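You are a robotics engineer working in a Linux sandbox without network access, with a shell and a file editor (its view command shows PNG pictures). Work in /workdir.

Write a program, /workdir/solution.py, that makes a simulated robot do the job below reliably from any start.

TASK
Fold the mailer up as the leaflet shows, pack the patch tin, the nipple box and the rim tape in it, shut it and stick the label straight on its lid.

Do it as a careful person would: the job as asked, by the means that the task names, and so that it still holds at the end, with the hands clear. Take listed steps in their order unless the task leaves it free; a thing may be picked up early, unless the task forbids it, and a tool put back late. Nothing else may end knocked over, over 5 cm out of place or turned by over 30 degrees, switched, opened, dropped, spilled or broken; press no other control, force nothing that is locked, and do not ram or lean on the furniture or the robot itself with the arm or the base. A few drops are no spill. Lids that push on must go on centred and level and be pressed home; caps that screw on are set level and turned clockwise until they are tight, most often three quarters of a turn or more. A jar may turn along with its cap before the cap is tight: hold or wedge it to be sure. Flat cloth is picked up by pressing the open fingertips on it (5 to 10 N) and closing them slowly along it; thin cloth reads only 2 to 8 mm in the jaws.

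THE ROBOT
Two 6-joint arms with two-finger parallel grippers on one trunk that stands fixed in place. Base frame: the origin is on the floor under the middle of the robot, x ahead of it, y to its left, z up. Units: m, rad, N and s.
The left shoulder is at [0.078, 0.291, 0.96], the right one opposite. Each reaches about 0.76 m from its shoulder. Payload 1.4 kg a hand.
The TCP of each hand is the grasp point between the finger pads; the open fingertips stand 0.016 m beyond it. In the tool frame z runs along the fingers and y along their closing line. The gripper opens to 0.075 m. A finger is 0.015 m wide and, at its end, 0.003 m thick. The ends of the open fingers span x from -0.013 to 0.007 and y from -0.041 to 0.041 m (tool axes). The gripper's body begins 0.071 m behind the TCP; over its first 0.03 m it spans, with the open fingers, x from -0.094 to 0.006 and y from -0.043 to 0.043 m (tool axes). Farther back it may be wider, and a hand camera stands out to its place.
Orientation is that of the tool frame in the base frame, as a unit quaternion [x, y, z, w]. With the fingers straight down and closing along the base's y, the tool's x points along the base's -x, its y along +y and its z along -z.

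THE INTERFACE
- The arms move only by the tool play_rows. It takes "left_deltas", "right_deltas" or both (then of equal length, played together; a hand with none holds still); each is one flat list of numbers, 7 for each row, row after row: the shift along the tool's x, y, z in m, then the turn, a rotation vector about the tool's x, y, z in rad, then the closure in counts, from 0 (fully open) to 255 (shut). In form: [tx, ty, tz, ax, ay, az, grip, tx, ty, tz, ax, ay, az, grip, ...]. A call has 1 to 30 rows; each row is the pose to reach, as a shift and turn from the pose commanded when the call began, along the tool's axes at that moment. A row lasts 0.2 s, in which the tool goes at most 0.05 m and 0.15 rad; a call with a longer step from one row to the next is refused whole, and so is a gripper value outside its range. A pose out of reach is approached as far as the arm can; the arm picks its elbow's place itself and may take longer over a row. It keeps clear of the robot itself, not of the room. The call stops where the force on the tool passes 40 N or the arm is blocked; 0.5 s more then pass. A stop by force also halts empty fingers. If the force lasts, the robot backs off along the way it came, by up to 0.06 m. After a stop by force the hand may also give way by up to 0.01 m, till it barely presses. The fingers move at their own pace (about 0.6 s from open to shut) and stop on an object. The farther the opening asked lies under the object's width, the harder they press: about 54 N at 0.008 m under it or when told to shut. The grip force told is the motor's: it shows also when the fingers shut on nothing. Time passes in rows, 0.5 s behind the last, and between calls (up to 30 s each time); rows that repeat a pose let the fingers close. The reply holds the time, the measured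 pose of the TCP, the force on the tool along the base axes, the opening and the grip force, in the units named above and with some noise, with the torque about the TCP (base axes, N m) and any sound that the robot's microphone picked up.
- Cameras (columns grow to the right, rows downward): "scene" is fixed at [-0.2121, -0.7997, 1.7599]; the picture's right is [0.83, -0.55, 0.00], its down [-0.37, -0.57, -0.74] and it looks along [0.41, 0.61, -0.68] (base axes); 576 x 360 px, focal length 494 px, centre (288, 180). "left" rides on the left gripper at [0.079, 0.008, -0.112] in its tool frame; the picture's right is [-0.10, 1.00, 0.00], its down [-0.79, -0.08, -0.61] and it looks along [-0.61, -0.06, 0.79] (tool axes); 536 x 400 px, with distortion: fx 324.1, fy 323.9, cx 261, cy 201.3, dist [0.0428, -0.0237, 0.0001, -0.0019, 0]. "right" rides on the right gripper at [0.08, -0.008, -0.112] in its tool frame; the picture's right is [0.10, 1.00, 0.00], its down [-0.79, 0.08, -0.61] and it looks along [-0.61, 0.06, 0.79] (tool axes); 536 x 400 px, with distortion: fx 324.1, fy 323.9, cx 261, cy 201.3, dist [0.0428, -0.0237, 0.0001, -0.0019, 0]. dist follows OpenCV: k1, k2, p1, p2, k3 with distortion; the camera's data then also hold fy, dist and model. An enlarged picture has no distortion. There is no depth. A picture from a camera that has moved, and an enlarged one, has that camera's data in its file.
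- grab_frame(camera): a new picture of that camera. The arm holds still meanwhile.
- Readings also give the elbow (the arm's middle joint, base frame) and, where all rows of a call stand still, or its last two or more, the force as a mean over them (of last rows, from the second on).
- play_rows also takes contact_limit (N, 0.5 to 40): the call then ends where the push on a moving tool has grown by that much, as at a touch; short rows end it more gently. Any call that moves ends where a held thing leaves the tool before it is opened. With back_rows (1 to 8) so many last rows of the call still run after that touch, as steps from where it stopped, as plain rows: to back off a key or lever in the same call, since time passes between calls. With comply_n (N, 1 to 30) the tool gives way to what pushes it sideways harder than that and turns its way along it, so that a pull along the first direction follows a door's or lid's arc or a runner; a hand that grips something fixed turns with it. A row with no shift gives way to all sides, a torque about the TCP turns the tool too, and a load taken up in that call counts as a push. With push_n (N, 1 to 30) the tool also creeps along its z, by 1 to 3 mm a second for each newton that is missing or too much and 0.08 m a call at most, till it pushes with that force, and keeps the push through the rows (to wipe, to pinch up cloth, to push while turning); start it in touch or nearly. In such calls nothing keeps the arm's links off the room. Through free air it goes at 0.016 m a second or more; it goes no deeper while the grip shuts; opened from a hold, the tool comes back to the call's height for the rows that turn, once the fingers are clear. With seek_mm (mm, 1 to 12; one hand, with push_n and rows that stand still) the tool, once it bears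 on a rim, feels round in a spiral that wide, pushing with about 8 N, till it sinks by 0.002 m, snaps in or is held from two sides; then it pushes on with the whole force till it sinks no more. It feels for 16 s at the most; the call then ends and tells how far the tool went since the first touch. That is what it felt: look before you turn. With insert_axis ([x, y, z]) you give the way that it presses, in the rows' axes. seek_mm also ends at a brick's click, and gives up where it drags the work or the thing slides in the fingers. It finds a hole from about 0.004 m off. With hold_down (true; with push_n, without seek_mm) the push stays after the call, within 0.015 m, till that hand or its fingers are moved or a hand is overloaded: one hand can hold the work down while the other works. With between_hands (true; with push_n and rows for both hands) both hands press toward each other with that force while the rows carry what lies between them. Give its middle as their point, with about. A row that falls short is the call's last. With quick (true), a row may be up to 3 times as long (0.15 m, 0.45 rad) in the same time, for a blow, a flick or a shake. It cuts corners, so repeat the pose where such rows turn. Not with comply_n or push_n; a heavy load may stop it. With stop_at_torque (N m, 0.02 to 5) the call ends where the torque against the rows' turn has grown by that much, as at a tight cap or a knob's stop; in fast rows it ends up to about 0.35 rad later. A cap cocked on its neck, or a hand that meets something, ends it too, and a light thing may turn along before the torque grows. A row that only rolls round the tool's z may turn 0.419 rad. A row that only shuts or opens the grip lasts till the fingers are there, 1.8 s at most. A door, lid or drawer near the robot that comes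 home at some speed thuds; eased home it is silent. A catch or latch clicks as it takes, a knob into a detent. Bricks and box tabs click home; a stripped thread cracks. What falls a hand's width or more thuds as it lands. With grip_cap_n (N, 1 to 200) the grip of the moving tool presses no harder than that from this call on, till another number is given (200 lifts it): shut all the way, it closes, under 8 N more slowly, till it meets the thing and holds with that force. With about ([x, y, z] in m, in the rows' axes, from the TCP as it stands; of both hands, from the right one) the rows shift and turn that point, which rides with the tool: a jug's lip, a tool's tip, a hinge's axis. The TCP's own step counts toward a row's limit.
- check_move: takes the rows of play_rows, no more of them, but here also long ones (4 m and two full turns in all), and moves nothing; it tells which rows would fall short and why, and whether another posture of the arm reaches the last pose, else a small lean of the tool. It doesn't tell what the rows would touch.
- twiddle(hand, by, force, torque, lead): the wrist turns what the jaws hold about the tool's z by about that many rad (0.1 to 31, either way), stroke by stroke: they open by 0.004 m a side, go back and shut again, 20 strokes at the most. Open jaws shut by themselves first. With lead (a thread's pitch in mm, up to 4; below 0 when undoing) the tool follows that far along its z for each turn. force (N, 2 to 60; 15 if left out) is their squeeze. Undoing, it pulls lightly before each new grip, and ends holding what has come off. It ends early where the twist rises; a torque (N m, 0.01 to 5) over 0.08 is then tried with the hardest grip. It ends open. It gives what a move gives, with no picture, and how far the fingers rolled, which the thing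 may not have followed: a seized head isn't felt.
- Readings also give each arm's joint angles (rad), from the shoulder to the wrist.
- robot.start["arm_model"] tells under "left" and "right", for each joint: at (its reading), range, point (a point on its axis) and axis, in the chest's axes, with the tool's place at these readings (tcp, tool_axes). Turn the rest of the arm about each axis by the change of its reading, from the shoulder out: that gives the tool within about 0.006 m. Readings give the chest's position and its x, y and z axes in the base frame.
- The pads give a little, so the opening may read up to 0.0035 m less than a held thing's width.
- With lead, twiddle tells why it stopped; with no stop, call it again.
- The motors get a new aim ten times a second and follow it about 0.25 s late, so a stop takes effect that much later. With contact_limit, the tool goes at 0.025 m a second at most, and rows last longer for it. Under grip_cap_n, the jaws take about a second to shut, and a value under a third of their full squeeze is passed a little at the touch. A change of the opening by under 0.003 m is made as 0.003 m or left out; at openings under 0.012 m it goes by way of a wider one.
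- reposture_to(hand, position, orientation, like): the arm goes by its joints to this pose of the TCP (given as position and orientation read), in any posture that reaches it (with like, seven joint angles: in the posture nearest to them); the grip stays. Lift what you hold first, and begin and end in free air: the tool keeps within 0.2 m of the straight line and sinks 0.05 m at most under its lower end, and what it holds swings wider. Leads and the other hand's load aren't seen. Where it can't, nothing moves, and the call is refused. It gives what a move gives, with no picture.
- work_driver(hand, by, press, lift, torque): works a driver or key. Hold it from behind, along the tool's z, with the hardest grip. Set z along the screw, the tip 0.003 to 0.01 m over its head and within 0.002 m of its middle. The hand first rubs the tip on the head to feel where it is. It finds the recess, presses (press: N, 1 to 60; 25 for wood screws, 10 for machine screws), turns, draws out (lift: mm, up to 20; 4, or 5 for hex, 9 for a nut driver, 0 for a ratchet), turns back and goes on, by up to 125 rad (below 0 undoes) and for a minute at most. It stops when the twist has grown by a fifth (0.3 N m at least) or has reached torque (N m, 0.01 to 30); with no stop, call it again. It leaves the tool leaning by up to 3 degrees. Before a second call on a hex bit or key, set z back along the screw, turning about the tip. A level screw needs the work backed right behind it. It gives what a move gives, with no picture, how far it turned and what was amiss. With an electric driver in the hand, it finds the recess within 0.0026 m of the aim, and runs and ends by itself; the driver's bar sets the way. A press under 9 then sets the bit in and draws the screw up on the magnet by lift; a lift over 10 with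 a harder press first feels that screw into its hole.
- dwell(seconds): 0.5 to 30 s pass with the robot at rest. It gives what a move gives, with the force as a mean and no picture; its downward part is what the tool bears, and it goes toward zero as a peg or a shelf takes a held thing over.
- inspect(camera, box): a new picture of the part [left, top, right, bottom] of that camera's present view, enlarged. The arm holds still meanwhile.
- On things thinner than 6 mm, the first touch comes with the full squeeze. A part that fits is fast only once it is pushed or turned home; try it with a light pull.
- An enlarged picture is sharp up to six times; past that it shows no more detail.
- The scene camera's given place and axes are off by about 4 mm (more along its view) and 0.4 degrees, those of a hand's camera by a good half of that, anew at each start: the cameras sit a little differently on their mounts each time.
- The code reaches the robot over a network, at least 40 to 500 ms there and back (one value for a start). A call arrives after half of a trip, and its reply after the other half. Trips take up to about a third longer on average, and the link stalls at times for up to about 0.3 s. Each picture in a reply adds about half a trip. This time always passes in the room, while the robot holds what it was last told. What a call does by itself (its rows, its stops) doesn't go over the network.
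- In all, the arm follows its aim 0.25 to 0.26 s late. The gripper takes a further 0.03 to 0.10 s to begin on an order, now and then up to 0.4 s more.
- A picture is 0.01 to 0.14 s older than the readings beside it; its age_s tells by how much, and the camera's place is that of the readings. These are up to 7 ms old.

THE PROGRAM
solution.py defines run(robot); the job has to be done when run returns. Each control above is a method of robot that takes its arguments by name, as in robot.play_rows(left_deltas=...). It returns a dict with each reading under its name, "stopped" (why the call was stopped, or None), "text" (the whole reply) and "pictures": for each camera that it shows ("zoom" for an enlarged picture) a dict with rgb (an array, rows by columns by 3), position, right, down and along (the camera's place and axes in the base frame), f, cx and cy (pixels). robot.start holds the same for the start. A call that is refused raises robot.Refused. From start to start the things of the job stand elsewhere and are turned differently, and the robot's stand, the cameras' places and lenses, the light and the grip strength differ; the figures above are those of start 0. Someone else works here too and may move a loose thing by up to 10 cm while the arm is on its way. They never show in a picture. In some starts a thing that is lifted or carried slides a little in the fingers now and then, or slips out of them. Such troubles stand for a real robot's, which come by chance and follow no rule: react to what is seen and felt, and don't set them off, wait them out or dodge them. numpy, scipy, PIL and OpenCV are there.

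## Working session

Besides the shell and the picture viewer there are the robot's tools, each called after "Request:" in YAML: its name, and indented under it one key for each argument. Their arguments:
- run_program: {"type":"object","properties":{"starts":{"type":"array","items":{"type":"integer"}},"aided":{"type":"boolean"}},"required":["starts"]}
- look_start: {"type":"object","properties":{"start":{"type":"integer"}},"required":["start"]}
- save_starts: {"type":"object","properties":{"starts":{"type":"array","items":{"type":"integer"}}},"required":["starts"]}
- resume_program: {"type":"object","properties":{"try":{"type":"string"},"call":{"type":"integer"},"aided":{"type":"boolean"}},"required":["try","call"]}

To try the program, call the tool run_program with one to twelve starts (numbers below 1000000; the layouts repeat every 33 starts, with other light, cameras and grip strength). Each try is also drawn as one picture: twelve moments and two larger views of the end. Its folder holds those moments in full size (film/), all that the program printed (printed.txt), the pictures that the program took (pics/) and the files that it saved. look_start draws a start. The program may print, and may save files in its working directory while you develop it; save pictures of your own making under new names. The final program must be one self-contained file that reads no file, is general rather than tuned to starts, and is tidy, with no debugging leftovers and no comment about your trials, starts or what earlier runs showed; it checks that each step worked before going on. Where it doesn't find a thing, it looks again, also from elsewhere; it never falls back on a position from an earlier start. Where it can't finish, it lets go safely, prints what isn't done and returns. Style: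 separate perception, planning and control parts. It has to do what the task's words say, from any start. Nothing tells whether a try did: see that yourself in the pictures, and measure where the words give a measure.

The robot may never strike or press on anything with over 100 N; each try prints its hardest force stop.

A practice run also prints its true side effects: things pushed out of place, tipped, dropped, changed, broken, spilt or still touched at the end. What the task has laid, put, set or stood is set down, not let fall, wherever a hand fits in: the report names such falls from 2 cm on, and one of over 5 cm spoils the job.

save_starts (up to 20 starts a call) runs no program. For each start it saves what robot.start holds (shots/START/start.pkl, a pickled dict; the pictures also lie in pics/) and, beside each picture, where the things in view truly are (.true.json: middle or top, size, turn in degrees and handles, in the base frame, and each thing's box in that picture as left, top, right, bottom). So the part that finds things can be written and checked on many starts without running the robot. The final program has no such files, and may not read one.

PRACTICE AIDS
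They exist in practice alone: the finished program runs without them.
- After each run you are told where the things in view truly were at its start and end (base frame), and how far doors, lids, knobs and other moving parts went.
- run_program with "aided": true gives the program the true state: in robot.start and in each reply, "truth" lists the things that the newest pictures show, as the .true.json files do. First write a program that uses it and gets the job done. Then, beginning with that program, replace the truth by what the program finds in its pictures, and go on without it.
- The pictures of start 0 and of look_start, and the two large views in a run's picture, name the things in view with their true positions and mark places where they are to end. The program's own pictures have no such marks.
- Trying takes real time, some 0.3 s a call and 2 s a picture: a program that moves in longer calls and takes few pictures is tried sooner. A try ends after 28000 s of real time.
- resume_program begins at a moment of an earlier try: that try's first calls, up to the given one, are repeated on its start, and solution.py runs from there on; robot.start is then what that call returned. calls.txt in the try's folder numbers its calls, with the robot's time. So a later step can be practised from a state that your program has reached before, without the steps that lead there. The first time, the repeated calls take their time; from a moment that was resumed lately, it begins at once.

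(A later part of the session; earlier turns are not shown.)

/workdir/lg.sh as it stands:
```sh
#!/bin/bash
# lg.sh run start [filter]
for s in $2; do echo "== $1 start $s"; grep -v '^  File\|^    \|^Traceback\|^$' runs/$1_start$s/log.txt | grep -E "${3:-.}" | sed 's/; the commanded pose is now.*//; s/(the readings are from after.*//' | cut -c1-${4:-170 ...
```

Request:
run_program:
  starts: [0,4,6,10,15,29,2,21]
  aided: true

```text
start 0: the program ran to its end; ended at 529 s after 226 calls; force stops 0; side effects: none; picture: runs/079_start0/film.png
truly, at the start (base frame, m): mailer middle [0.38, 0.17, 0.731], turned -66.0 degrees; patch tin middle [0.483, -0.129, 0.742], turned -5.0 degrees; mailer inside top [0.383, 0.172, 0.733], turned -66.0 degrees; nipple box middle [0.474, -0.2, 0.742], turned -14.0 degrees; rim tape middle [0.458, -0.272, 0.742], turned -9.0 degrees; label middle [0.353, 0.492, 0.805], turned -124.0 degrees; mailer front wall middle [0.295, 0.133, 0.731], turned to 0.0 degrees (shut 90.0, open 0.0); mailer left front ear middle [0.251, 0.234, 0.731], turned to -0.0 degrees (shut 90.0, open 0.0); mailer right front ear middle [0.34, 0.033, 0.731], turned to -0.0 degrees (shut 90.0, open 0.0); mailer left outer wall middle [0.329, 0.285, 0.731], turned to -0.0 degrees (shut 90.0, open 0.0); mailer left wall top middle [0.313, 0.321, 0.731], turned to 0.0 degrees (shut 90.0, open 0.0); mailer right outer wall middle [0.43, 0.056, 0.731], turned to -0.0 degrees (shut 90.0, open 0.0); mailer back wall middle [0.465, 0.208, 0.731], turned to -0.0 degrees (shut 90.0, open 0.0); mailer left back ear middle [0.419, 0.308, 0.731], turned to 0.0 degrees (shut 90.0, open 0.0); mailer left inner wall middle [0.298, 0.357, 0.731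], turned to 0.0 degrees (shut 90.0, open 0.0); mailer right wall top middle [0.446, 0.019, 0.731], turned to 0.0 degrees (shut 90.0, open 0.0)
truly, at the end (base frame, m): mailer middle [0.277, 0.047, 0.765], turned -84.0 degrees; patch tin middle [0.476, -0.149, 0.742], turned -1.0 degrees; mailer inside top [0.281, 0.047, 0.764], turned -84.0 degrees; nipple box middle [0.472, -0.221, 0.742], turned -9.0 degrees; rim tape middle [0.462, -0.295, 0.742], turned -5.0 degrees; label middle [0.353, 0.492, 0.805], turned -124.0 degrees; mailer left front ear middle [0.23, 0.151, 0.834], turned to -18.5 degrees (shut 90.0, open 0.0); mailer right front ear middle [0.251, -0.065, 0.834], turned to -18.5 degrees (shut 90.0, open 0.0); mailer left inner wall middle [0.257, 0.25, 0.765], turned to 0.1 degrees (shut 90.0, open 0.0); mailer left wall top middle [0.261, 0.211, 0.765], turned to 0.0 degrees (shut 90.0, open 0.0); mailer left outer wall middle [0.265, 0.171, 0.765], turned to 0.0 degrees (shut 90.0, open 0.0); mailer front wall middle [0.248, 0.044, 0.831], turned to 81.0 degrees (shut 90.0, open 0.0); mailer right wall top middle [0.294, -0.117, 0.765], turned to 0.0 degrees (shut 90.0, open 0.0); mailer right inner wall middle [0.297, -0.156, 0.765], turned to 0.0 degrees (shut 90.0, open 0.0); mailer right outer wall middle [0.29, -0.078, 0.765], turned to 0.0 degrees (shut 90.0, open 0.0); mailer left back ear middle [0.347, 0.161, 0.744], turned to 28.4 degrees (shut 90.0, open 0.0)
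truly, parts that move: mailer front wall turns from 90 (shut) to 0 (open) degrees: 0 at the start, 0 to 152.7 on the way, 81 at the end; mailer left front ear turns from 90 (shut) to 0 (open) degrees: -0 at the start, -43.3 to -0 on the way, -18.5 at the end; mailer right front ear turns from 90 (shut) to 0 (open) degrees: -0 at the start, -43.3 to -0 on the way, -18.5 at the end; mailer left outer wall turns from 90 (shut) to 0 (open) degrees: -0 at the start, -0 to 0.1 on the way, 0 at the end; mailer left wall top turns from 90 (shut) to 0 (open) degrees: 0 at the start, 0 to 0.1 on the way, 0 at the end; mailer right outer wall turns from 90 (shut) to 0 (open) degrees: -0 at the start, -0 to 0.4 on the way, 0 at the end; mailer back wall turns from 90 (shut) to 0 (open) degrees: -0 at the start, -0 to 77.8 on the way, 36 at the end; mailer left back ear turns from 90 (shut) to 0 (open) degrees: 0 at the start, 0 to 54.9 on the way, 28.4 at the end
raise_front FAILED Trouble('the back wall does not stay up (there is no place on the table where the hands reach the work)')
real 1222 s, cpu 277 s

start 4: the program ran to its end; ended at 1205 s after 639 calls; force stops 2, the hardest at 42 N; side effects: none; picture: runs/079_start4/film.png
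truly, at the start (base frame, m): mailer middle [0.334, 0.095, 0.731], turned -122.0 degrees; patch tin middle [0.413, -0.346, 0.742], turned -125.0 degrees; mailer inside top [0.337, 0.093, 0.733], turned -122.0 degrees; nipple box middle [0.356, -0.303, 0.742], turned -134.0 degrees; rim tape middle [0.3, -0.253, 0.742], turned -129.0 degrees; label middle [0.264, 0.411, 0.805], turned -86.0 degrees; spares tray middle [0.355, -0.3, 0.736], turned -129.0 degrees; mailer right lid wing middle [0.435, -0.09, 0.731], turned to 0.0 degrees (shut 90.0, open 0.0); mailer right back ear middle [0.354, -0.047, 0.731], turned to 0.0 degrees (shut 90.0, open 0.0); mailer right inner wall middle [0.226, -0.078, 0.731], turned to 0.0 degrees (shut 90.0, open 0.0); mailer right wall top middle [0.247, -0.045, 0.731], turned to 0.0 degrees (shut 90.0, open 0.0); mailer right outer wall middle [0.268, -0.011, 0.731], turned to -0.0 degrees (shut 90.0, open 0.0); mailer right front ear middle [0.198, 0.05, 0.731], turned to -0.0 degrees (shut 90.0, open 0.0); mailer front wall middle [0.255, 0.144, 0.731], turned to 0.0 degrees (shut 90.0, open 0.0); mailer lid middle [0.491, -0.002, 0.731], turned to -0.0 degrees (shut 90.0, open 0.0); mailer back wall middle [0.413, 0.046, 0.731], turned to -0.0 degrees (shut 90.0, open 0.0)
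truly, at the end (base frame, m): mailer middle [0.527, 0.153, 0.731], turned -46.0 degrees; mailer inside top [0.53, 0.156, 0.733], turned -46.0 degrees; label middle [0.264, 0.411, 0.805], turned -86.0 degrees; mailer left lid wing middle [0.516, 0.285, 0.856], turned to 0.0 degrees (shut 90.0, open 0.0); label feeder middle [0.301, 0.414, 0.767], turned -86.0 degrees; mailer right inner wall middle [0.618, 0.057, 0.817], turned to 71.7 degrees (shut 90.0, open 0.0); mailer right front ear middle [0.559, 0.061, 0.771], turned to 81.2 degrees (shut 90.0, open 0.0); mailer right wall top middle [0.627, 0.048, 0.783], turned to 2.2 degrees (shut 90.0, open 0.0); mailer left inner wall middle [0.387, 0.301, 0.732], turned to 0.0 degrees (shut 90.0, open 0.0); mailer front wall middle [0.48, 0.108, 0.767], turned to 76.5 degrees (shut 90.0, open 0.0); mailer tuck flap middle [0.601, 0.223, 0.942], turned to -0.0 degrees (shut 90.0, open 0.0); mailer left wall top middle [0.414, 0.272, 0.732], turned to 0.2 degrees (shut 90.0, open 0.0); mailer right outer wall middle [0.607, 0.069, 0.756], turned to 42.0 degrees (shut 90.0, open 0.0); mailer left front ear middle [0.437, 0.19, 0.771], turned to 79.8 degrees (shut 90.0, open 0.0); mailer left back ear middle [0.494, 0.245, 0.771], turned to 77.6 degrees (shut 90.0, open 0.0); spares tray middle [0.38, -0.32, 0.736], turned -136.0 degrees
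truly, parts that move: mailer right lid wing turns from 90 (shut) to 0 (open) degrees: 0 at the start, -1.4 to 0.2 on the way, -1.3 at the end; mailer right back ear turns from 90 (shut) to 0 (open) degrees: 0 at the start, -1.1 to 162.3 on the way, 92.1 at the end; mailer right inner wall turns from 90 (shut) to 0 (open) degrees: 0 at the start, -1.4 to 129.9 on the way, 71.7 at the end; mailer right wall top turns from 90 (shut) to 0 (open) degrees: 0 at the start, -20.4 to 88.8 on the way, 2.2 at the end; mailer right outer wall turns from 90 (shut) to 0 (open) degrees: -0 at the start, -1.3 to 92.6 on the way, 42 at the end; mailer right front ear turns from 90 (shut) to 0 (open) degrees: -0 at the start, -23.6 to 143.9 on the way, 81.2 at the end; mailer front wall turns from 90 (shut) to 0 (open) degrees: 0 at the start, 0 to 146.7 on the way, 76.5 at the end; mailer lid turns from 90 (shut) to 0 (open) degrees: -0 at the start, -1.1 to 0.1 on the way, -0.4 at the end
raise_front raise_back turn_ears_in FAILED Trouble('a side wall does not click home')
real 2555 s, cpu 367 s

start 6: the program ran to its end; ended at 1261 s after 748 calls; force stops 1, the hardest at 40 N; side effects: none; picture: runs/079_start6/film.png
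truly, at the start (base frame, m): mailer middle [0.436, -0.002, 0.731], turned -57.0 degrees; patch tin middle [0.351, -0.472, 0.742], turned 160.0 degrees; mailer inside top [0.44, 0.001, 0.733], turned -57.0 degrees; nipple box middle [0.378, -0.405, 0.742], turned 151.0 degrees; rim tape middle [0.412, -0.339, 0.742], turned 156.0 degrees; label middle [0.45, 0.326, 0.805], turned -84.0 degrees; blue nipple driver middle [0.462, 0.49, 0.796], turned -90.0 degrees; rim plug middle [0.353, 0.476, 0.752], turned -90.0 degrees; rim plug middle [0.353, 0.512, 0.752], turned -90.0 degrees; driver holder middle [0.46, 0.49, 0.753], turned -90.0 degrees; rim plug middle [0.353, 0.548, 0.752], turned -90.0 degrees; label feeder middle [0.487, 0.33, 0.767], turned -84.0 degrees; plug rack middle [0.335, 0.53, 0.741], turned -90.0 degrees; rim plug middle [0.353, 0.584, 0.752], turned -90.0 degrees; spares tray middle [0.381, -0.404, 0.736], turned 156.0 degrees; front wheel middle [0.455, 0.745, 0.93], turned -90.0 degrees
truly, at the end (base frame, m): mailer middle [0.507, -0.018, 0.731], turned -74.0 degrees; patch tin middle [0.351, -0.476, 0.742], turned 161.0 degrees; mailer inside top [0.51, -0.017, 0.733], turned -74.0 degrees; nipple box middle [0.377, -0.409, 0.742], turned 152.0 degrees; rim tape middle [0.41, -0.342, 0.742], turned 157.0 degrees; label middle [0.45, 0.326, 0.805], turned -84.0 degrees; mailer right inner wall middle [0.534, -0.117, 0.807], turned to 69.2 degrees (shut 90.0, open 0.0); mailer right wall top middle [0.543, -0.149, 0.79], turned to 40.4 degrees (shut 90.0, open 0.0); mailer left front ear middle [0.443, 0.065, 0.769], turned to 61.2 degrees (shut 90.0, open 0.0); mailer right front ear middle [0.495, -0.113, 0.77], turned to 80.2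 degrees (shut 90.0, open 0.0); mailer right lid wing middle [0.611, -0.097, 0.857], turned to -1.2 degrees (shut 90.0, open 0.0); mailer left inner wall middle [0.452, 0.179, 0.732], turned to 0.6 degrees (shut 90.0, open 0.0); mailer left lid wing middle [0.555, 0.104, 0.857], turned to -0.8 degrees (shut 90.0, open 0.0); mailer left wall top middle [0.462, 0.141, 0.732], turned to 0.4 degrees (shut 90.0, open 0.0); mailer right outer wall middle [0.537, -0.126, 0.759], turned to 49.0 degrees (shut 90.0, open 0.0); mailer left outer wall middle [0.473, 0.103, 0.732], turned to 0.1 degrees (shut 90.0, open 0.0)
truly, parts that move: mailer right front ear turns from 90 (shut) to 0 (open) degrees: -0 at the start, -35.8 to 143.7 on the way, 80.2 at the end; mailer left inner wall turns from 90 (shut) to 0 (open) degrees: 0 at the start, 0 to 1.4 on the way, 0.6 at the end; mailer left outer wall turns from 90 (shut) to 0 (open) degrees: -0 at the start, -1.7 to 7.1 on the way, 0.1 at the end; mailer left wall top turns from 90 (shut) to 0 (open) degrees: 0 at the start, -0.1 to 1.6 on the way, 0.4 at the end; mailer left front ear turns from 90 (shut) to 0 (open) degrees: -0 at the start, -35.8 to 127.2 on the way, 61.2 at the end; mailer left back ear turns from 90 (shut) to 0 (open) degrees: 0 at the start, -5.7 to 155 on the way, 85.6 at the end; mailer front wall turns from 90 (shut) to 0 (open) degrees: 0 at the start, 0 to 150.8 on the way, 82.1 at the end; mailer back wall turns from 90 (shut) to 0 (open) degrees: -0 at the start, -0 to 144 on the way, 80 at the end
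raise_front raise_back turn_ears_in FAILED Trouble('a side wall does not click home')
real 2473 s, cpu 299 s

start 10: the program ran to its end; ended at 2142 s after 971 calls; force stops 2, the hardest at 54 N; side effects: none; picture: runs/079_start10/film.png
truly, at the start (base frame, m): mailer middle [0.32, 0.044, 0.731], turned -99.0 degrees; patch tin middle [0.244, -0.429, 0.742], turned 174.0 degrees; mailer inside top [0.324, 0.043, 0.733], turned -99.0 degrees; nipple box middle [0.254, -0.357, 0.742], turned 165.0 degrees; rim tape middle [0.271, -0.285, 0.742], turned 170.0 degrees; label middle [0.299, 0.397, 0.805], turned -107.0 degrees; label feeder middle [0.334, 0.386, 0.767], turned -107.0 degrees; blue nipple driver middle [0.362, 0.54, 0.796], turned -90.0 degrees; spares tray middle [0.257, -0.356, 0.736], turned 170.0 degrees; mailer right inner wall middle [0.289, -0.158, 0.731], turned to 0.0 degrees (shut 90.0, open 0.0); driver holder middle [0.36, 0.54, 0.753], turned -90.0 degrees; mailer left inner wall middle [0.35, 0.246, 0.731], turned to 0.0 degrees (shut 90.0, open 0.0); mailer right wall top middle [0.295, -0.119, 0.731], turned to 0.0 degrees (shut 90.0, open 0.0); plug rack middle [0.235, 0.58, 0.741], turned -90.0 degrees; mailer left wall top middle [0.344, 0.207, 0.731], turned to 0.0 degrees (shut 90.0, open 0.0); mailer right outer wall middle [0.301, -0.08, 0.731], turned to -0.0 degrees (shut 90.0, open 0.0)
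truly, at the end (base frame, m): mailer middle [0.362, 0.104, 0.731], turned 152.0 degrees; nipple box middle [0.386, 0.131, 0.741], turned -29.0 degrees; label middle [0.349, 0.102, 0.82], turned 153.0 degrees; spares tray middle [0.257, -0.356, 0.736], turned 170.0 degrees; mailer right wall top middle [0.287, 0.144, 0.805], turned to 80.8 degrees (shut 90.0, open 0.0); mailer right lid wing middle [0.298, 0.143, 0.793], turned to 92.9 degrees (shut 90.0, open 0.0); mailer lid middle [0.361, 0.101, 0.82], turned to 73.7 degrees (shut 90.0, open 0.0); mailer right outer wall middle [0.284, 0.146, 0.768], turned to 89.7 degrees (shut 90.0, open 0.0); mailer right inner wall middle [0.291, 0.143, 0.77], turned to 98.6 degrees (shut 90.0, open 0.0); mailer tuck flap middle [0.387, 0.15, 0.802], turned to 102.1 degrees (shut 90.0, open 0.0); mailer front wall middle [0.389, 0.154, 0.768], turned to 89.5 degrees (shut 90.0, open 0.0); mailer back wall middle [0.336, 0.055, 0.768], turned to 90.4 degrees (shut 90.0, open 0.0); label feeder middle [0.334, 0.386, 0.767], turned -107.0 degrees; mailer left wall top middle [0.437, 0.064, 0.805], turned to 82.7 degrees (shut 90.0, open 0.0); mailer left lid wing middle [0.431, 0.072, 0.793], turned to 92.5 degrees (shut 90.0, open 0.0); mailer left inner wall middle [0.434, 0.066, 0.769], turned to 96.7 degrees (shut 90.0, open 0.0)
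truly, parts that move: mailer right inner wall turns from 90 (shut) to 0 (open) degrees: 0 at the start, -2.3 to 109.9 on the way, 98.6 at the end; mailer left inner wall turns from 90 (shut) to 0 (open) degrees: 0 at the start, 0 to 107.5 on the way, 96.7 at the end; mailer right wall top turns from 90 (shut) to 0 (open) degrees: 0 at the start, 0 to 98.4 on the way, 80.8 at the end; mailer left wall top turns from 90 (shut) to 0 (open) degrees: 0 at the start, 0 to 98.9 on the way, 82.7 at the end; mailer right outer wall turns from 90 (shut) to 0 (open) degrees: -0 at the start, -6.3 to 93.4 on the way, 89.7 at the end; mailer left outer wall turns from 90 (shut) to 0 (open) degrees: -0 at the start, -0.1 to 90.3 on the way, 89.7 at the end; mailer left front ear turns from 90 (shut) to 0 (open) degrees: -0 at the start, -26.8 to 143.3 on the way, 89.5 at the end; mailer front wall turns from 90 (shut) to 0 (open) degrees: 0 at the start, 0 to 147.8 on the way, 89.5 at the end
raise_front raise_back turn_ears_in roll_sides pack crease_lid shut FAILED Trouble('the mailer is lost from sight')
real 4138 s, cpu 917 s

start 15: the program ran to its end; ended at 460 s after 184 calls; force stops 0; side effects: none; picture: runs/079_start15/film.png
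truly, at the start (base frame, m): mailer middle [0.409, -0.049, 0.731], turned -115.0 degrees; patch tin middle [0.408, -0.476, 0.742], turned -153.0 degrees; mailer inside top [0.413, -0.051, 0.733], turned -115.0 degrees; nipple box middle [0.379, -0.41, 0.742], turned -162.0 degrees; rim tape middle [0.354, -0.34, 0.742], turned -157.0 degrees; label middle [0.332, 0.328, 0.805], turned -93.0 degrees; blue nipple driver middle [0.412, 0.49, 0.796], turned -90.0 degrees; label feeder middle [0.369, 0.326, 0.767], turned -93.0 degrees; driver holder middle [0.41, 0.49, 0.753], turned -90.0 degrees; mailer right inner wall middle [0.323, -0.234, 0.731], turned to 0.0 degrees (shut 90.0, open 0.0); spares tray middle [0.38, -0.407, 0.736], turned -157.0 degrees; mailer right wall top middle [0.339, -0.199, 0.731], turned to 0.0 degrees (shut 90.0, open 0.0); plug rack middle [0.285, 0.53, 0.741], turned -90.0 degrees; mailer right outer wall middle [0.356, -0.163, 0.731], turned to -0.0 degrees (shut 90.0, open 0.0); mailer right back ear middle [0.446, -0.188, 0.731], turned to 0.0 degrees (shut 90.0, open 0.0); mailer right front ear middle [0.28, -0.11, 0.731], turned to -0.0 degrees (shut 90.0, open 0.0)
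truly, at the end (base frame, m): mailer middle [0.338, -0.006, 0.732], turned -85.0 degrees; patch tin middle [0.408, -0.476, 0.742], turned -153.0 degrees; mailer inside top [0.342, -0.006, 0.733], turned -85.0 degrees; nipple box middle [0.379, -0.41, 0.742], turned -162.0 degrees; rim tape middle [0.354, -0.34, 0.742], turned -157.0 degrees; label middle [0.332, 0.328, 0.805], turned -93.0 degrees; mailer right front ear middle [0.281, -0.121, 0.766], turned to -11.7 degrees (shut 90.0, open 0.0); mailer left front ear middle [0.263, 0.098, 0.766], turned to -11.7 degrees (shut 90.0, open 0.0); mailer left inner wall middle [0.322, 0.197, 0.732], turned to -0.0 degrees (shut 90.0, open 0.0); mailer left wall top middle [0.325, 0.158, 0.732], turned to -0.0 degrees (shut 90.0, open 0.0); label feeder middle [0.369, 0.326, 0.767], turned -93.0 degrees; mailer left outer wall middle [0.328, 0.119, 0.732], turned to 0.1 degrees (shut 90.0, open 0.0); mailer left back ear middle [0.407, 0.107, 0.762], turned to 27.1 degrees (shut 90.0, open 0.0); mailer right wall top middle [0.352, -0.17, 0.732], turned to 0.0 degrees (shut 90.0, open 0.0); mailer right inner wall middle [0.355, -0.209, 0.732], turned to 0.0 degrees (shut 90.0, open 0.0); mailer left lid wing middle [0.487, 0.11, 0.81], turned to 0.1 degrees (shut 90.0, open 0.0)
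truly, parts that move: mailer right inner wall turns from 90 (shut) to 0 (open) degrees: 0 at the start, 0 to 0 on the way, 0 at the end; mailer right wall top turns from 90 (shut) to 0 (open) degrees: 0 at the start, 0 to 0 on the way, 0 at the end; mailer right outer wall turns from 90 (shut) to 0 (open) degrees: -0 at the start, -0 to 0.4 on the way, 0.4 at the end; mailer right back ear turns from 90 (shut) to 0 (open) degrees: 0 at the start, 0 to 0.4 on the way, 0.4 at the end; mailer right front ear turns from 90 (shut) to 0 (open) degrees: -0 at the start, -11.7 to 0.1 on the way, -11.7 at the end; mailer front wall turns from 90 (shut) to 0 (open) degrees: 0 at the start, 0 to 148.5 on the way, 81.9 at the end; mailer left front ear turns from 90 (shut) to 0 (open) degrees: -0 at the start, -27.8 to -0 on the way, -11.7 at the end; mailer left outer wall turns from 90 (shut) to 0 (open) degrees: -0 at the start, -0 to 0.2 on the way, 0.1 at the end
raise_front FAILED Trouble('the back wall does not stay up (there is no place on the table where the hands reach the work)')
real 1240 s, cpu 354 s

start 29: the program ran to its end; ended at 1323 s after 584 calls; force stops 0; side effects: none; picture: runs/079_start29/film.png
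truly, at the start (base frame, m): mailer middle [0.43, 0.064, 0.731], turned -50.0 degrees; patch tin middle [0.547, -0.259, 0.742], turned -87.0 degrees; mailer inside top [0.433, 0.066, 0.733], turned -50.0 degrees; nipple box middle [0.475, -0.26, 0.742], turned -96.0 degrees; rim tape middle [0.401, -0.255, 0.742], turned -91.0 degrees; label middle [0.359, 0.428, 0.805], turned -75.0 degrees; label feeder middle [0.394, 0.438, 0.767], turned -75.0 degrees; blue nipple driver middle [0.412, 0.59, 0.796], turned -90.0 degrees; rim plug middle [0.267, 0.576, 0.752], turned -90.0 degrees; rim plug middle [0.303, 0.576, 0.752], turned -90.0 degrees; rim plug middle [0.267, 0.612, 0.752], turned -90.0 degrees; rim plug middle [0.303, 0.612, 0.752], turned -90.0 degrees; rim plug middle [0.267, 0.648, 0.752], turned -90.0 degrees; rim plug middle [0.303, 0.648, 0.752], turned -90.0 degrees; plug rack middle [0.285, 0.63, 0.741], turned -90.0 degrees; driver holder middle [0.41, 0.59, 0.753], turned -90.0 degrees
truly, at the end (base frame, m): mailer middle [0.401, -0.026, 0.731], turned -107.0 degrees; patch tin middle [0.546, -0.251, 0.742], turned -93.0 degrees; mailer inside top [0.405, -0.027, 0.733], turned -107.0 degrees; nipple box middle [0.474, -0.245, 0.742], turned -102.0 degrees; rim tape middle [0.416, -0.056, 0.741], turned -162.0 degrees; mailer right lid wing middle [0.418, -0.139, 0.859], turned to 17.5 degrees (shut 90.0, open 0.0); mailer lid middle [0.456, -0.043, 0.859], turned to 0.4 degrees (shut 90.0, open 0.0); mailer tuck flap middle [0.457, -0.043, 0.947], turned to -1.0 degrees (shut 90.0, open 0.0); mailer right wall top middle [0.376, -0.107, 0.805], turned to 83.0 degrees (shut 90.0, open 0.0); mailer right inner wall middle [0.377, -0.104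, 0.769], turned to 96.4 degrees (shut 90.0, open 0.0); mailer right outer wall middle [0.375, -0.11, 0.768], turned to 89.7 degrees (shut 90.0, open 0.0); mailer front wall middle [0.347, -0.009, 0.768], turned to 90.2 degrees (shut 90.0, open 0.0); mailer back wall middle [0.456, -0.043, 0.768], turned to 89.3 degrees (shut 90.0, open 0.0); mailer left wall top middle [0.427, 0.055, 0.805], turned to 79.8 degrees (shut 90.0, open 0.0); mailer left lid wing middle [0.487, 0.056, 0.859], turned to 1.0 degrees (shut 90.0, open 0.0); mailer left inner wall middle [0.426, 0.052, 0.77], turned to 99.5 degrees (shut 90.0, open 0.0)
truly, parts that move: mailer left inner wall turns from 90 (shut) to 0 (open) degrees: 0 at the start, -0.1 to 107.7 on the way, 99.5 at the end; mailer left wall top turns from 90 (shut) to 0 (open) degrees: 0 at the start, -0.1 to 98.1 on the way, 79.8 at the end; mailer left outer wall turns from 90 (shut) to 0 (open) degrees: -0 at the start, -0.1 to 90.3 on the way, 89.7 at the end; mailer left back ear turns from 90 (shut) to 0 (open) degrees: 0 at the start, -19 to 141.5 on the way, 89.5 at the end; mailer left front ear turns from 90 (shut) to 0 (open) degrees: -0 at the start, -27.9 to 145.7 on the way, 89.5 at the end; mailer back wall turns from 90 (shut) to 0 (open) degrees: -0 at the start, -0.1 to 143.4 on the way, 89.3 at the end; mailer front wall turns from 90 (shut) to 0 (open) degrees: 0 at the start, 0 to 147.1 on the way, 90.2 at the end; mailer left lid wing turns from 90 (shut) to 0 (open) degrees: 0 at the start, 0 to 1.3 on the way, 1 at the end
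raise_front raise_back turn_ears_in roll_sides FAILED Trouble('the right hand finds no free way to [ 0.5 -0.3  0.8]')
real 2354 s, cpu 356 s

start 2: the program ran to its end; ended at 720 s after 344 calls; force stops 2, the hardest at 51 N; side effects: none; picture: runs/079_start2/film.png
truly, at the start (base frame, m): mailer middle [0.41, -0.025, 0.731], turned -89.0 degrees; patch tin middle [0.672, -0.395, 0.742], turned -129.0 degrees; mailer inside top [0.414, -0.025, 0.733], turned -89.0 degrees; nipple box middle [0.619, -0.347, 0.742], turned -138.0 degrees; rim tape middle [0.567, -0.293, 0.742], turned -133.0 degrees; label middle [0.496, 0.321, 0.805], turned -100.0 degrees; rim plug middle [0.367, 0.526, 0.752], turned -90.0 degrees; rim plug middle [0.403, 0.526, 0.752], turned -90.0 degrees; blue nipple driver middle [0.512, 0.54, 0.796], turned -90.0 degrees; rim plug middle [0.367, 0.562, 0.752], turned -90.0 degrees; rim plug middle [0.403, 0.562, 0.752], turned -90.0 degrees; rim plug middle [0.367, 0.598, 0.752], turned -90.0 degrees; rim plug middle [0.403, 0.598, 0.752], turned -90.0 degrees; plug rack middle [0.385, 0.58, 0.741], turned -90.0 degrees; rim plug middle [0.367, 0.634, 0.752], turned -90.0 degrees; rim plug middle [0.403, 0.634, 0.752], turned -90.0 degrees
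truly, at the end (base frame, m): mailer middle [0.337, -0.085, 0.731], turned -79.0 degrees; patch tin middle [0.672, -0.395, 0.742], turned -129.0 degrees; mailer inside top [0.341, -0.084, 0.733], turned -79.0 degrees; nipple box middle [0.619, -0.347, 0.742], turned -138.0 degrees; rim tape middle [0.567, -0.293, 0.742], turned -133.0 degrees; label middle [0.496, 0.321, 0.805], turned -100.0 degrees; mailer left lid wing middle [0.41, 0.035, 0.853], turned to -1.2 degrees (shut 90.0, open 0.0); mailer right front ear middle [0.295, -0.205, 0.766], turned to -10.7 degrees (shut 90.0, open 0.0); mailer left inner wall middle [0.298, 0.115, 0.732], turned to -0.0 degrees (shut 90.0, open 0.0); mailer left wall top middle [0.305, 0.077, 0.732], turned to 0.0 degrees (shut 90.0, open 0.0); mailer left front ear middle [0.254, 0.011, 0.766], turned to -7.8 degrees (shut 90.0, open 0.0); mailer left back ear middle [0.378, 0.035, 0.766], turned to 7.0 degrees (shut 90.0, open 0.0); mailer left outer wall middle [0.313, 0.038, 0.731], turned to -0.0 degrees (shut 90.0, open 0.0); mailer right inner wall middle [0.376, -0.285, 0.732], turned to -0.1 degrees (shut 90.0, open 0.0); mailer right wall top middle [0.368, -0.247, 0.732], turned to 0.4 degrees (shut 90.0, open 0.0); mailer right outer wall middle [0.361, -0.208, 0.731], turned to -0.0 degrees (shut 90.0, open 0.0)
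truly, parts that move: mailer left outer wall turns from 90 (shut) to 0 (open) degrees: -0 at the start, -4.5 to 0.5 on the way, -0 at the end; mailer left front ear turns from 90 (shut) to 0 (open) degrees: 0 at the start, -25.1 to 0.1 on the way, -7.8 at the end; mailer left wall top turns from 90 (shut) to 0 (open) degrees: 0 at the start, 0 to 0.2 on the way, 0 at the end; mailer front wall turns from 90 (shut) to 0 (open) degrees: -0 at the start, -0 to 145.7 on the way, 85 at the end; mailer left inner wall turns from 90 (shut) to 0 (open) degrees: 0 at the start, 0 to 0.2 on the way, -0 at the end; mailer left back ear turns from 90 (shut) to 0 (open) degrees: 0 at the start, -1.1 to 18.5 on the way, 7 at the end; mailer back wall turns from 90 (shut) to 0 (open) degrees: -0 at the start, -1.2 to 142.7 on the way, 73.2 at the end; mailer right front ear turns from 90 (shut) to 0 (open) degrees: -0 at the start, -25.1 to 0.6 on the way, -10.7 at the end
raise_front raise_back FAILED Trouble('an ear does not stay in (stopped in row 22 (left hand): the force on the tool passed its limit at 51 N (the readings are from after the stop); the commanded pose is now the measured one)')
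real 1287 s, cpu 155 s

start 21: the program ran to its end; ended at 1132 s after 588 calls; force stops 5, the hardest at 46 N; side effects: post box left side is still touched; picture: runs/079_start21/film.png
truly, at the start (base frame, m): mailer middle [0.386, 0.099, 0.731], turned -112.0 degrees; patch tin middle [0.573, -0.352, 0.742], turned -120.0 degrees; mailer inside top [0.389, 0.097, 0.733], turned -112.0 degrees; nipple box middle [0.513, -0.313, 0.742], turned -129.0 degrees; rim tape middle [0.454, -0.268, 0.742], turned -125.0 degrees; label middle [0.405, 0.458, 0.805], turned -108.0 degrees; mailer front wall middle [0.299, 0.133, 0.731], turned to 0.0 degrees (shut 90.0, open 0.0); mailer right front ear middle [0.26, 0.03, 0.731], turned to -0.0 degrees (shut 90.0, open 0.0); mailer right outer wall middle [0.34, -0.017, 0.731], turned to -0.0 degrees (shut 90.0, open 0.0); mailer left front ear middle [0.341, 0.235, 0.731], turned to -0.0 degrees (shut 90.0, open 0.0); mailer right wall top middle [0.325, -0.054, 0.731], turned to 0.0 degrees (shut 90.0, open 0.0); mailer back wall middle [0.472, 0.065, 0.731], turned to -0.0 degrees (shut 90.0, open 0.0); mailer left outer wall middle [0.432, 0.215, 0.731], turned to -0.0 degrees (shut 90.0, open 0.0); mailer right back ear middle [0.43, -0.037, 0.731], turned to 0.0 degrees (shut 90.0, open 0.0); mailer right inner wall middle [0.31, -0.091, 0.731], turned to 0.0 degrees (shut 90.0, open 0.0); mailer left wall top middle [0.446, 0.252, 0.731], turned to 0.0 degrees (shut 90.0, open 0.0)
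truly, at the end (base frame, m): mailer middle [0.272, -0.057, 0.763], turned -55.0 degrees; patch tin middle [0.573, -0.352, 0.742], turned -120.0 degrees; mailer inside top [0.275, -0.054, 0.762], turned -55.0 degrees; nipple box middle [0.513, -0.313, 0.742], turned -129.0 degrees; rim tape middle [0.454, -0.268, 0.742], turned -125.0 degrees; label middle [0.405, 0.458, 0.805], turned -108.0 degrees; mailer right front ear middle [0.314, -0.134, 0.814], turned to 85.2 degrees (shut 90.0, open 0.0); mailer right inner wall middle [0.371, -0.118, 0.832], turned to 72.9 degrees (shut 90.0, open 0.0); mailer right outer wall middle [0.349, -0.139, 0.786], turned to 50.9 degrees (shut 90.0, open 0.0); rim plug middle [0.267, 0.576, 0.752], turned -90.0 degrees; rim plug middle [0.303, 0.576, 0.752], turned -90.0 degrees; blue nipple driver middle [0.412, 0.59, 0.796], turned -90.0 degrees; mailer front wall middle [0.246, -0.076, 0.826], turned to 81.8 degrees (shut 90.0, open 0.0); rim plug middle [0.267, 0.612, 0.752], turned -90.0 degrees; spares tray middle [0.512, -0.31, 0.736], turned -124.0 degrees; label feeder middle [0.44, 0.446, 0.767], turned -108.0 degrees
truly, parts that move: mailer front wall turns from 90 (shut) to 0 (open) degrees: 0 at the start, 0 to 138.1 on the way, 81.8 at the end; mailer right front ear turns from 90 (shut) to 0 (open) degrees: -0 at the start, -15 to 150.7 on the way, 85.2 at the end; mailer right outer wall turns from 90 (shut) to 0 (open) degrees: -0 at the start, -5.1 to 92.1 on the way, 50.9 at the end; mailer left front ear turns from 90 (shut) to 0 (open) degrees: -0 at the start, -5.4 to 139.3 on the way, 77.9 at the end; mailer right wall top turns from 90 (shut) to 0 (open) degrees: 0 at the start, -2 to 71.1 on the way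, 21.1 at the end; mailer back wall turns from 90 (shut) to 0 (open) degrees: -0 at the start, -0.3 to 144.1 on the way, 71.3 at the end; mailer left outer wall turns from 90 (shut) to 0 (open) degrees: -0 at the start, -0.1 to 5.6 on the way, -0.1 at the end; mailer right back ear turns from 90 (shut) to 0 (open) degrees: 0 at the start, -5.8 to 137.1 on the way, 77.3 at the end
raise_front raise_back turn_ears_in FAILED Trouble('the mailer is lost from sight')
real 2120 s, cpu 264 s
```

```bash
cd /workdir; cat > cl.sh <<'E'
#!/bin/bash
# compact log: cl.sh run start from-regex [width]
./lg.sh $1 "$2" . 400 | sed -n "/${3:-.}/,\$p" | grep -v '^scout\|^misfit\|^driver\|^TROUBLE stopped' | sed -E 's/ room ([0-9]+)/ r\1/g; s/(at [0-9]+)\.[0-9],(-?[0-9]+)\.[0-9],(-?[0-9]+)\.[0-9]/\1,\2,\3/; s/: true//; s/stopped: stopped in //; s/the force on the tool passed its limit at/F/; s/ (o|t|i|w|fe|be)[LR]=-?[0-9]( |$)/ /g; s/ (o|t|i|w|fe|be)[LR]=-?[0-9]( |$)/ /g; s/, /,/g; s/ +/ /g' | cut -c1-${4:-150}
E
chmod +x cl.sh; ./cl.sh 079 0 'raise_front' | head -32; ./cl.sh 079 15 'raise_front' | head -24
```

```text
== raise_front
pinch left front [0.039,0.186,1] r16 
 [85] wait front=44 at 379,169,23 
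[93] t=165 s11: at 391,165,22 front=20 0.87 
sweep right front [-0.053,14,-13,-19,0.0,-2,0.0] r16 | left base [-0.009,0.12,81,-20,0.899] r26 
 [104] wait front=143 feR=-14 at 381,170,23 
[113] t=207 s13: at 392,166,23 front=84 0.89 
sweep right front [-0.053,0.058,-23,-17,0.0,0.22,0.0] r21 | left base [0.056,0.12,69,-1,0.774] r22 
 [124] wait front=153 feR=-43 feL=-43 at 381,170,23 
[133] t=249 s15: at 392,165,23 front=89 feR=-16 feL=-17 0.86 
== raise_back
lead left front [0.614,-11,0.296] r31 at 330,70,0 
[152] t=281 s16: at 333,77,-0 front=89 feR=-18 feL=-21 0.89 
pinch left beL [-0.011,-10,-0.745] r13 
 [165] wait front=89 feL=-18 beL=55 at 323,80,0 
[172] t=314 s18: at 333,77,-0 front=90 feR=-18 feL=-19 beL=26 0.90 
lead left beL [0.712,14,-0.385] r10 
 [182] wait front=89 back=78 feL=-18 beL=51 at 332,72,3 
[190] t=345 s20: at 335,67,2 front=89 back=36 lid=3 flap=-4 feR=-18 feL=-19 beL=28 0.81 
lead left front [0.752,9,0.322] r22 at 315,30,8 
[214] t=407 s21: at 275,43,5 front=107 iR=-5 feL=-24 beL=27 oL=35 0.53 WRONG feR=-18 front=81
TROUBLE there is no place on the table where the hands reach the work
[217] t=407 s22: at 275,43,5 front=107 iR=-6 feL=-24 beL=27 oL=36 0.52 WRONG feR=-18 front=81 
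TROUBLE there is no place on the table where the hands reach the work
[220] t=407 s23: at 275,43,5 front=107 iR=-7 feL=-24 beL=27 oL=36 0.52 WRONG feR=-18 front=81 
TROUBLE there is no place on the table where the hands reach the work
[223] t=407 s24: at 275,43,5 front=107 feL=11 beL=27 oL=37 0.54 WRONG feL=-18 feR=-18 front=81 
TROUBLE there is no place on the table where the hands reach the work
[226] t=407 s25: at 275,43,5 front=107 iR=-8 feL=11 beL=27 oL=38 0.53 WRONG feL=-18 feR=-18 front=81 
obot)
<run_path>.Trouble: the back wall does not stay up (there is no place on the table where the hands reach the work)
== raise_front
pinch right front [-0.061,-9,-0.419] r16 
 [73] wait at 409,-49,-25 
[80] t=154 s6: at 410,-50,-25 0.93 
pinch right front [-0.056,-9,-0.364] r16 
 [90] wait front=55 at 409,-49,-25 
[97] t=186 s8: at 411,-50,-25 front=26 0.90 
sweep left front [0.055,-3,-33,-158,0.0,-0.429,0.0] r18 | right base [-0.047,0.116,120,0.566,-0.6] r17 
 [107] wait front=148 feL=-28 at 410,-49,-25 
[116] t=230 s10: at 412,-50,-25 front=88 feR=-12 feL=-11 0.85 
== raise_back
lead left front [0.333,21,0.232] r35 at 330,10,0 
[134] t=264 s11: at 337,6,0 front=80 feL=-10 0.92 
pinch left beL [-0.012,-10,-0.151] r8 
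 [147] wait front=82 feL=-12 beL=46 at 337,8,0 
[154] t=301 s13: at 337,6,0 front=81 feL=-10 beL=22 0.90 
lead left beL [0.662,15,-0.383] r10 
 [163] wait front=82 back=78 feL=-12 beL=48 at 346,-2,7 
[172] t=335 s15: at 340,-6,4 front=82 back=36 flap=-4 feR=-11 feL=-11 beL=26 0.78 
TROUBLE there is no place on the table where the hands reach the work
[175] t=335 s16: at 340,-6,4 front=82 back=36 flap=-4 feR=-11 feL=-11 beL=25 0.78 
TROUBLE there is no place on the table where the hands reach the work
[178] t=335 s17: at 340,-6,4 front=82 back=36 flap=-4 feR=-11 feL=-11 beL=26 0.77 
TROUBLE there is no place on the table where the hands reach the work
```

```bash
cd /workdir && ./cl.sh 079 2 'raise_back' | grep -v '^obot' | head -30; ./cl.sh 079 4 'roll_sides' 135 | grep -E '^\[|^roll|^lead|TROUBLE|row|before|slid|TEXT' | head -40
```

```text
== raise_back
lead left front [0.553,-13,0.87] r19 at 330,30,4 
[152] t=317 s10: at 313,30,6 front=86 0.78 
pinch right beR [0.004,14,0.498] r16 
 [163] wait front=85 feR=-11 beR=45 at 311,31,6 
[170] t=354 s12: at 314,29,6 front=86 beR=20 feL=-10 0.82 
lead right beR [0.366,-14,0.399] r8 
 [179] wait front=84 back=75 feR=-11 beR=48 at 320,40,0 
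[187] t=388 s14: at 314,44,3 front=85 back=35 feR=-12 beR=27 0.74 
lead right beR [0.372,-26,0.462] r7 
 [197] wait front=84 back=89 feR=-11 beR=52 at 316,51,0 
[205] t=422 s16: at 316,58,-1 front=82 back=43 beR=27 0.77 WRONG 
lead left front [0.541,2,0.171] r17 at 330,30,0 
[221] t=451 s17: at 330,31,0 front=87 back=41 beR=27 feL=-10 0.72 
lead right beR [0.315,-48,-0.764] r7 
 [234] wait front=84 back=143 feR=-11 beR=-20 at 324,36,-0 
[242] t=496 s19: at 329,32,-0 front=85 back=82 feR=-10 feL=-10 0.76 
== turn_ears_in
sweep left beL [0.0,-42,-45,-59,9,20,42] r4 | right base [0.139,-0.01,95,20,-0.497] r16 
 [248] row 22 (left hand): F 51 N 
 [249] row 3 (left hand): F 48 N 
[256] t=534 s20: at 330,32,-0 front=85 back=82 feR=-10 feL=-10 0.80 WRONG 
sweep left beL [0.0,-27,-29,-2,-6,5,-14] r9 | right base [0.104,-0.007,86,43,0.586] r4 
 [267] wait front=83 back=79 feR=-11 at 291,-39,14 
[281] t=585 s22: at 298,-38,15 front=83 back=78 feR=-11 tL=4 0.76 WRONG 
sweep left beL [0.0,-37,15,-56,-5,-36,17] r6 | right base [0.143,-0.006,83,3,-0.904] r13 
 [291] wait back=108 feR=-11 beL=18 at 275,-55,25 
[300] t=632 s24: at 275,-54,26 front=87 back=80 iR=-5 beL=11 0.67 
lead left front [0.244,11,0.658] r16 at 370,-20,-8 
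[320] t=672 s25: at 379,-23,-6 front=85 back=75 feR=-10 beL=7 0.83 WRONG 
roll right iR [-0.0,14,0.183] r16 | left front [0.062,2,1] r17 at 393,58,0 
 [333] before front=84 feR=89 beR=88 oR=86 tR=43 feL=80 beL=80 at 388,72,4 
[348] t=761 s28: at 403,69,6 front=83 back=75 feR=88 beR=83 oR=45 tR=13 iR=13 feL=86 beL=84 0.69 WRONG feR=82
roll right iR [0.024,20,0.738] r14 | left beL [0.779,39,-0.967] r16 
 [371] before front=84 feR=90 beR=90 oR=90 tR=89 iR=69 feL=80 beL=87 at 386,76,3 
 [373] row 1 (right hand): the held thing left the tool
 [375] slid0.009 front=84 feR=90 beR=90 oR=90 tR=70 iR=110 feL=80 beL=86 at 387,75,4 
 [380] slid0.008 front=84 feR=90 beR=90 oR=90 tR=69 iR=111 feL=80 beL=84 at 390,72,6 
 [385] slid0.007 front=84 feR=90 beR=90 oR=90 tR=70 iR=110 feL=80 beL=83 at 391,72,6 
 [390] slid0.006 front=84 feR=90 beR=90 oR=90 tR=70 iR=110 feL=80 beL=83 at 392,72,7 
[403] t=848 s34: at 421,62,10 front=86 back=83 feR=82 beR=77 oR=49 tR=57 iR=59 feL=83 beL=83 0.72 WRONG tR=49
roll right iR [0.02,22,0.382] r12 | left beL [0.76,38,-0.485] r16 
 [423] row 2 (right hand): the held thing left the tool
 [424] row 2 (right hand): the held thing left the tool
 [428] before front=85 feR=90 beR=90 oR=90 tR=62 iR=97 feL=80 beL=80 at 418,73,16 
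 [430] row 1 (right hand): the held thing left the tool
 [431] row 4 (right hand): the force on the tool changed by as much as was asked; the commanded pose now lies on the row's line,as far 
 [432] slid0.009 front=83 feR=90 beR=90 oR=90 tR=69 iR=111 feL=80 beL=81 at 417,72,14 
 [437] slid0.008 front=82 feR=90 beR=90 oR=90 tR=69 iR=111 feL=80 beL=81 at 418,72,15 
 [442] slid0.007 front=82 feR=90 beR=90 oR=90 tR=70 iR=110 feL=80 beL=81 at 416,70,14 
 [447] slid0.006 front=82 feR=90 beR=90 oR=90 tR=70 iR=110 feL=80 beL=82 at 416,71,14 
[460] t=932 s40: at 448,63,19 front=84 back=81 feR=76 beR=74 oR=54 tR=53 iR=56 feL=84 beL=80 0.70 WRONG tR=43 iR=66
roll right iR [0.022,21,0.355] r13 | left beL [0.79,37,-0.374] r15 
 [480] row 2 (right hand): the held thing left the tool
 [481] row 2 (right hand): the held thing left the tool
 [482] row 2 (right hand): the held thing left the tool
 [485] before front=79 feR=89 beR=90 oR=89 tR=60 iR=97 feL=80 beL=77 at 451,80,27 
 [486] row 3 (right hand): the held thing left the tool
 [490] slid0.009 front=80 feR=90 beR=90 oR=90 tR=59 iR=120 feL=80 beL=79 at 450,78,24 
 [495] slid0.008 front=80 feR=90 beR=90 oR=90 tR=60 iR=120 feL=80 beL=80 at 445,75,22 
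 [500] slid0.007 front=81 feR=90 beR=90 oR=90 tR=61 iR=119 feL=80 beL=80 at 445,75,22 
 [505] slid0.006 front=81 feR=90 beR=90 oR=90 tR=62 iR=117 feL=80 beL=81 at 445,75,22 
[518] t=1019 s46: at 479,70,27 front=84 back=81 feR=82 beR=74 oR=50 tR=53 iR=61 feL=83 beL=79 0.73 WRONG iR=70 tR=42
roll right iR [0.022,22,0.235] r13 | left beL [0.761,37,-0.501] r15 
 [543] before front=68 feR=85 oR=52 tR=43 iR=71 feL=80 beL=70 at 491,93,40 
 [545] row 1 (right hand): the held thing left the tool
 [547] slid0.009 front=56 feR=86 oR=34 tR=44 iR=76 feL=80 beL=70 at 489,98,41 
 [552] slid0.008 front=53 feR=88 oR=35 tR=44 iR=76 feL=80 beL=71 at 488,98,40 
 [555] row 1 (right hand): the held thing left the tool
 [557] slid0.007 front=50 feR=85 oR=34 tR=44 iR=75 feL=80 beL=71 at 487,101,40 
```

```bash
cd /workdir && f() { ./cl.sh 079 $1 'roll_sides' 135 | sed '/== pack/,$d' | grep -E '^\[|^roll|^lead|TROUBLE|F [0-9]+ N|before|slid0.009|slid0.006|TEXT' | grep -v tip | sed -E 's/ (feR|beR)=(89|90)//g; s/t=[0-9]+ //' | head -$2; }; for s in 10 29; do echo $s; f $s 24; done; for s in 6 21; do echo $s; f $s 15; done
```

```text
10
roll right iR [0.005,11,0.266] r16 | left front [0.063,-0.114,0.296] r16 at 366,20,-0 
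 [341] before fronoR=88 feL=82 beL=82 at 382,37,3 
[356] s27: at 367,25,-0 front=89 back=76 feR=88 beR=86 oR=45 tR=13 iR=12 feL=86 beL=86 0.76 WRONG 
roll right iR [0.016,23,0.567] r10 | left beL [0.772,39,-1] r8 
 [378] before fronoR=90 tR=98 iR=59 feL=82 beL=87 at 376,32,-0 
 [382] slid0.009 fronoR=89 tR=83 iR=86 feL=82 beL=88 at 376,35,-0 
 [391] TEXT heard: click,click
[405] s32: at 385,20,1 front=86 back=92 flap=4 feR=88 beR=86 oR=89 tR=69 iR=69 feL=87 beL=88 0.68 WRONG tR=81 iR=98
lead left front [0.284,17,0.438] r18 at 395,-60,0 
 [414] TEXT left hand out of reach,approached as far as the arm can: row 4 (row 4: the arm would meet the other arm; short by 0.008 m a
TROUBLE out of reach
[426] s33: at 348,-0,-14 front=86 back=91 feL=87 beL=87 0.68 
lead left front [0.515,-3,0.998] r22 at 395,-60,0 
 [434] TEXT left hand out of reach,approached as far as the arm can: row 6 (row 6: the arm would meet the other arm; short by 0.012 m a
TROUBLE out of reach
[441] s34: at 347,-24,-13 front=88 back=91 feL=86 beL=87 0.69 
lead left front [0.476,2,0.226] r24 at 395,-60,0 
 [450] TEXT left hand out of reach,approached as far as the arm can: row 4 (row 4: the arm would meet the other arm; short by 0.007 m a
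TROUBLE out of reach
[457] s35: at 350,-35,-13 front=88 back=92 feL=84 beL=87 0.68 
roll left iL [0.004,-32,-0.872] r5 | right oR [-0.018,45,0.688] r8 at 350,-35,-13 
 [486] before oR=90 tR=82 iR=99 feL=90 beL=90 oL=89 tL=98 iL=59 at 359,-39,-12 
 [490] slid0.009 oR=90 tR=82 iR=99 feL=90 beL=90 oL=90 tL=79 iL=91 at 360,-40,-12 
 [494] TEXT heard: click,click
29
roll right iR [-0.003,14,0.697] r7 | left front [0.057,-0.003,0.528] r17 at 377,36,-0 
 [306] before fronoR=88 tR=36 feL=83 beL=81 at 376,58,3 
[321] s26: at 379,42,-0 front=88 back=78 lid=-3 feR=87 beR=86 oR=44 tR=13 iR=12 feL=88 beL=84 0.74 WRONG 
roll right iR [0.017,22,0.3] r11 | left beL [0.768,38,-0.621] r14 
 [343] before fronoR=90 tR=98 iR=60 feL=83 beL=80 at 388,54,7 
 [346] TEXT heard: click,click
 [347] slid0.009 fronoR=90 tR=81 iR=100 feL=83 beL=83 at 386,58,5 
[360] s29: at 409,44,7 front=89 back=91 feR=83 beR=85 wR=16 oR=89 tR=85 iR=86 feL=88 beL=86 0.67 WRONG
lead left front [0.753,10,0.636] r33 at 380,-20,0 
[380] s30: at 386,-2,17 front=89 back=89 lid=-3 wR=17 feL=88 beL=84 0.66 
lead left front [0.494,42,0.55] r20 at 380,-20,0 
[398] s31: at 357,-27,16 front=90 back=89 wR=16 feL=88 beL=84 0.64 
lead left front [0.445,44,0.204] r25 at 380,-20,0 
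[422] s32: at 362,-52,16 front=88 back=90 wR=17 feL=88 beL=78 0.61 
lead left front [0.291,35,0.575] r23 at 380,-20,0 
[443] s33: at 380,-32,-13 front=86 back=88 wR=19 feL=83 beL=86 0.63 
TROUBLE the hands find no room for the work
[446] s34: at 380,-32,-13 front=86 back=89 wR=19 feL=82 beL=86 0.63 
roll left iL [-0.022,-19,-0.239] r13 | right oR [-0.011,43,0.45] r12 at 380,-32,-13 
 [475] before oR=90 tR=83 iR=98 feL=89 beL=89 oL=89 tL=98 iL=53 at 378,-30,-14 
 [479] slid0.009 oR=90 tR=83 iR=98 feL=89 beL=89 oL=89 tL=88 iL=79 at 380,-29,-15 
 [494] slid0.006 oR=90 tR=83 iR=98 feL=90 beL=90 oL=90 tL=72 iL=102 at 380,-30,-15 
[507] s40: at 392,-29,-15 front=90 back=89 wR=18 feL=85 beL=84 oL=51 tL=59 iL=56 0.64 
roll left iL [-0.016,-21,-0.504] r10 | right oR [0.005,36,1] r11 
6
roll right iR [0.024,0.112,0.452] r16 | left front [0.061,1,0.302] r17 at 429,7,10 
 [485] before fronback=73 feR=92 beR=83 feL=61 beL=86 at 439,3,9 
[500] s37: at 439,1,10 front=86 back=75 feR=83 beR=85 feL=66 beL=91 0.71 
roll right iR [0.022,0.571,0.26] r16 | left front [0.063,0.891,0.14] r16 at 439,1,10 
 [524] before fronback=72 beR=83 feL=61 beL=86 at 449,-2,10 
[539] s39: at 450,-6,10 front=86 back=74 feR=83 beR=85 feL=66 beL=91 0.71 
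roll right iR [0.001,11,0.765] r16 | left front [0.06,2,0.563] r17 at 450,-6,10 
 [563] before fronback=73 feR=120 beR=102 oR=94 tR=32 feL=61 beL=86 at 456,5,12 
[578] s41: at 463,-12,10 front=86 back=74 feR=84 beR=86 oR=49 feL=65 beL=90 0.72 WRONG 
roll right iR [0.018,24,0.835] r11 | left beL [0.78,39,-0.175] r16 
 [603] before back=91 feR=82 beR=88 oR=60 tR=58 iR=13 feL=61 beL=90 at 473,2,12 
 [607] slid0.009 back=91 feR=82 beR=88 oR=58 tR=62 feL=61 beL=90 at 473,2,12 
 [622] slid0.006 back=91 feR=81 beR=88 oR=58 tR=64 feL=61 beL=90 at 474,3,12 
[635] s47: at 470,-12,9 front=78 back=83 feR=53 beR=80 oR=52 tR=17 iR=18 feL=66 beL=92 0.72 WRONG tR=36 feR=80 
roll right iR [0.017,16,0.538] r13 | left front [0.042,37,0.597] r16 
21
roll right iR [0.023,0.135,0.566] r16 | left front [0.06,1,0.069] r16 at 371,20,-5 
 [417] before fronfeR=88 beR=87 oR=84 tR=48 feL=78 beL=77 at 373,43,-3 
[432] s34: at 365,33,-6 front=79 back=74 feR=91 beR=80 oR=45 tR=14 iR=14 feL=85 beL=81 0.75 WRONG tR=22 feR=85 feL=78
roll right iR [0.03,15,0.169] r11 | left beL [0.781,37,-1] r16 
 [456] before fronoR=89 tR=71 iR=87 feL=78 beL=82 at 360,43,-5 
 [460] slid0.009 fronoR=90 tR=69 iR=111 feL=78 beL=82 at 361,43,-5 
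 [475] slid0.006 fronoR=90 tR=63 iR=116 feL=78 beL=80 at 363,41,-3 
[488] s40: at 366,35,-3 front=79 back=85 feR=87 beR=78 oR=50 tR=52 iR=58 feL=83 beL=82 0.74 WRONG iR=69 tR=39
roll right iR [0.02,16,0.197] r13 | left front [0.045,44,0.42] r8 
 [512] before fronback=78 oR=89 tR=53 iR=104 feL=78 beL=77 at 367,39,-3 
 [516] slid0.009 fronback=79 oR=90 tR=56 iR=123 feL=78 beL=77 at 367,40,-3 
 [531] slid0.006 fronback=81 oR=90 tR=60 iR=120 feL=78 beL=77 at 368,39,-3 
[544] s46: at 372,28,-4 front=79 back=82 lid=-4 beR=74 oR=50 tR=56 iR=57 feL=82 beL=82 0.79 WRONG iR=73 tR=39
roll right iR [0.023,11,0.998] r14 | left front [0.045,45,0.326] r7 
 [567] row 2 (right hand): F 40 N 
```

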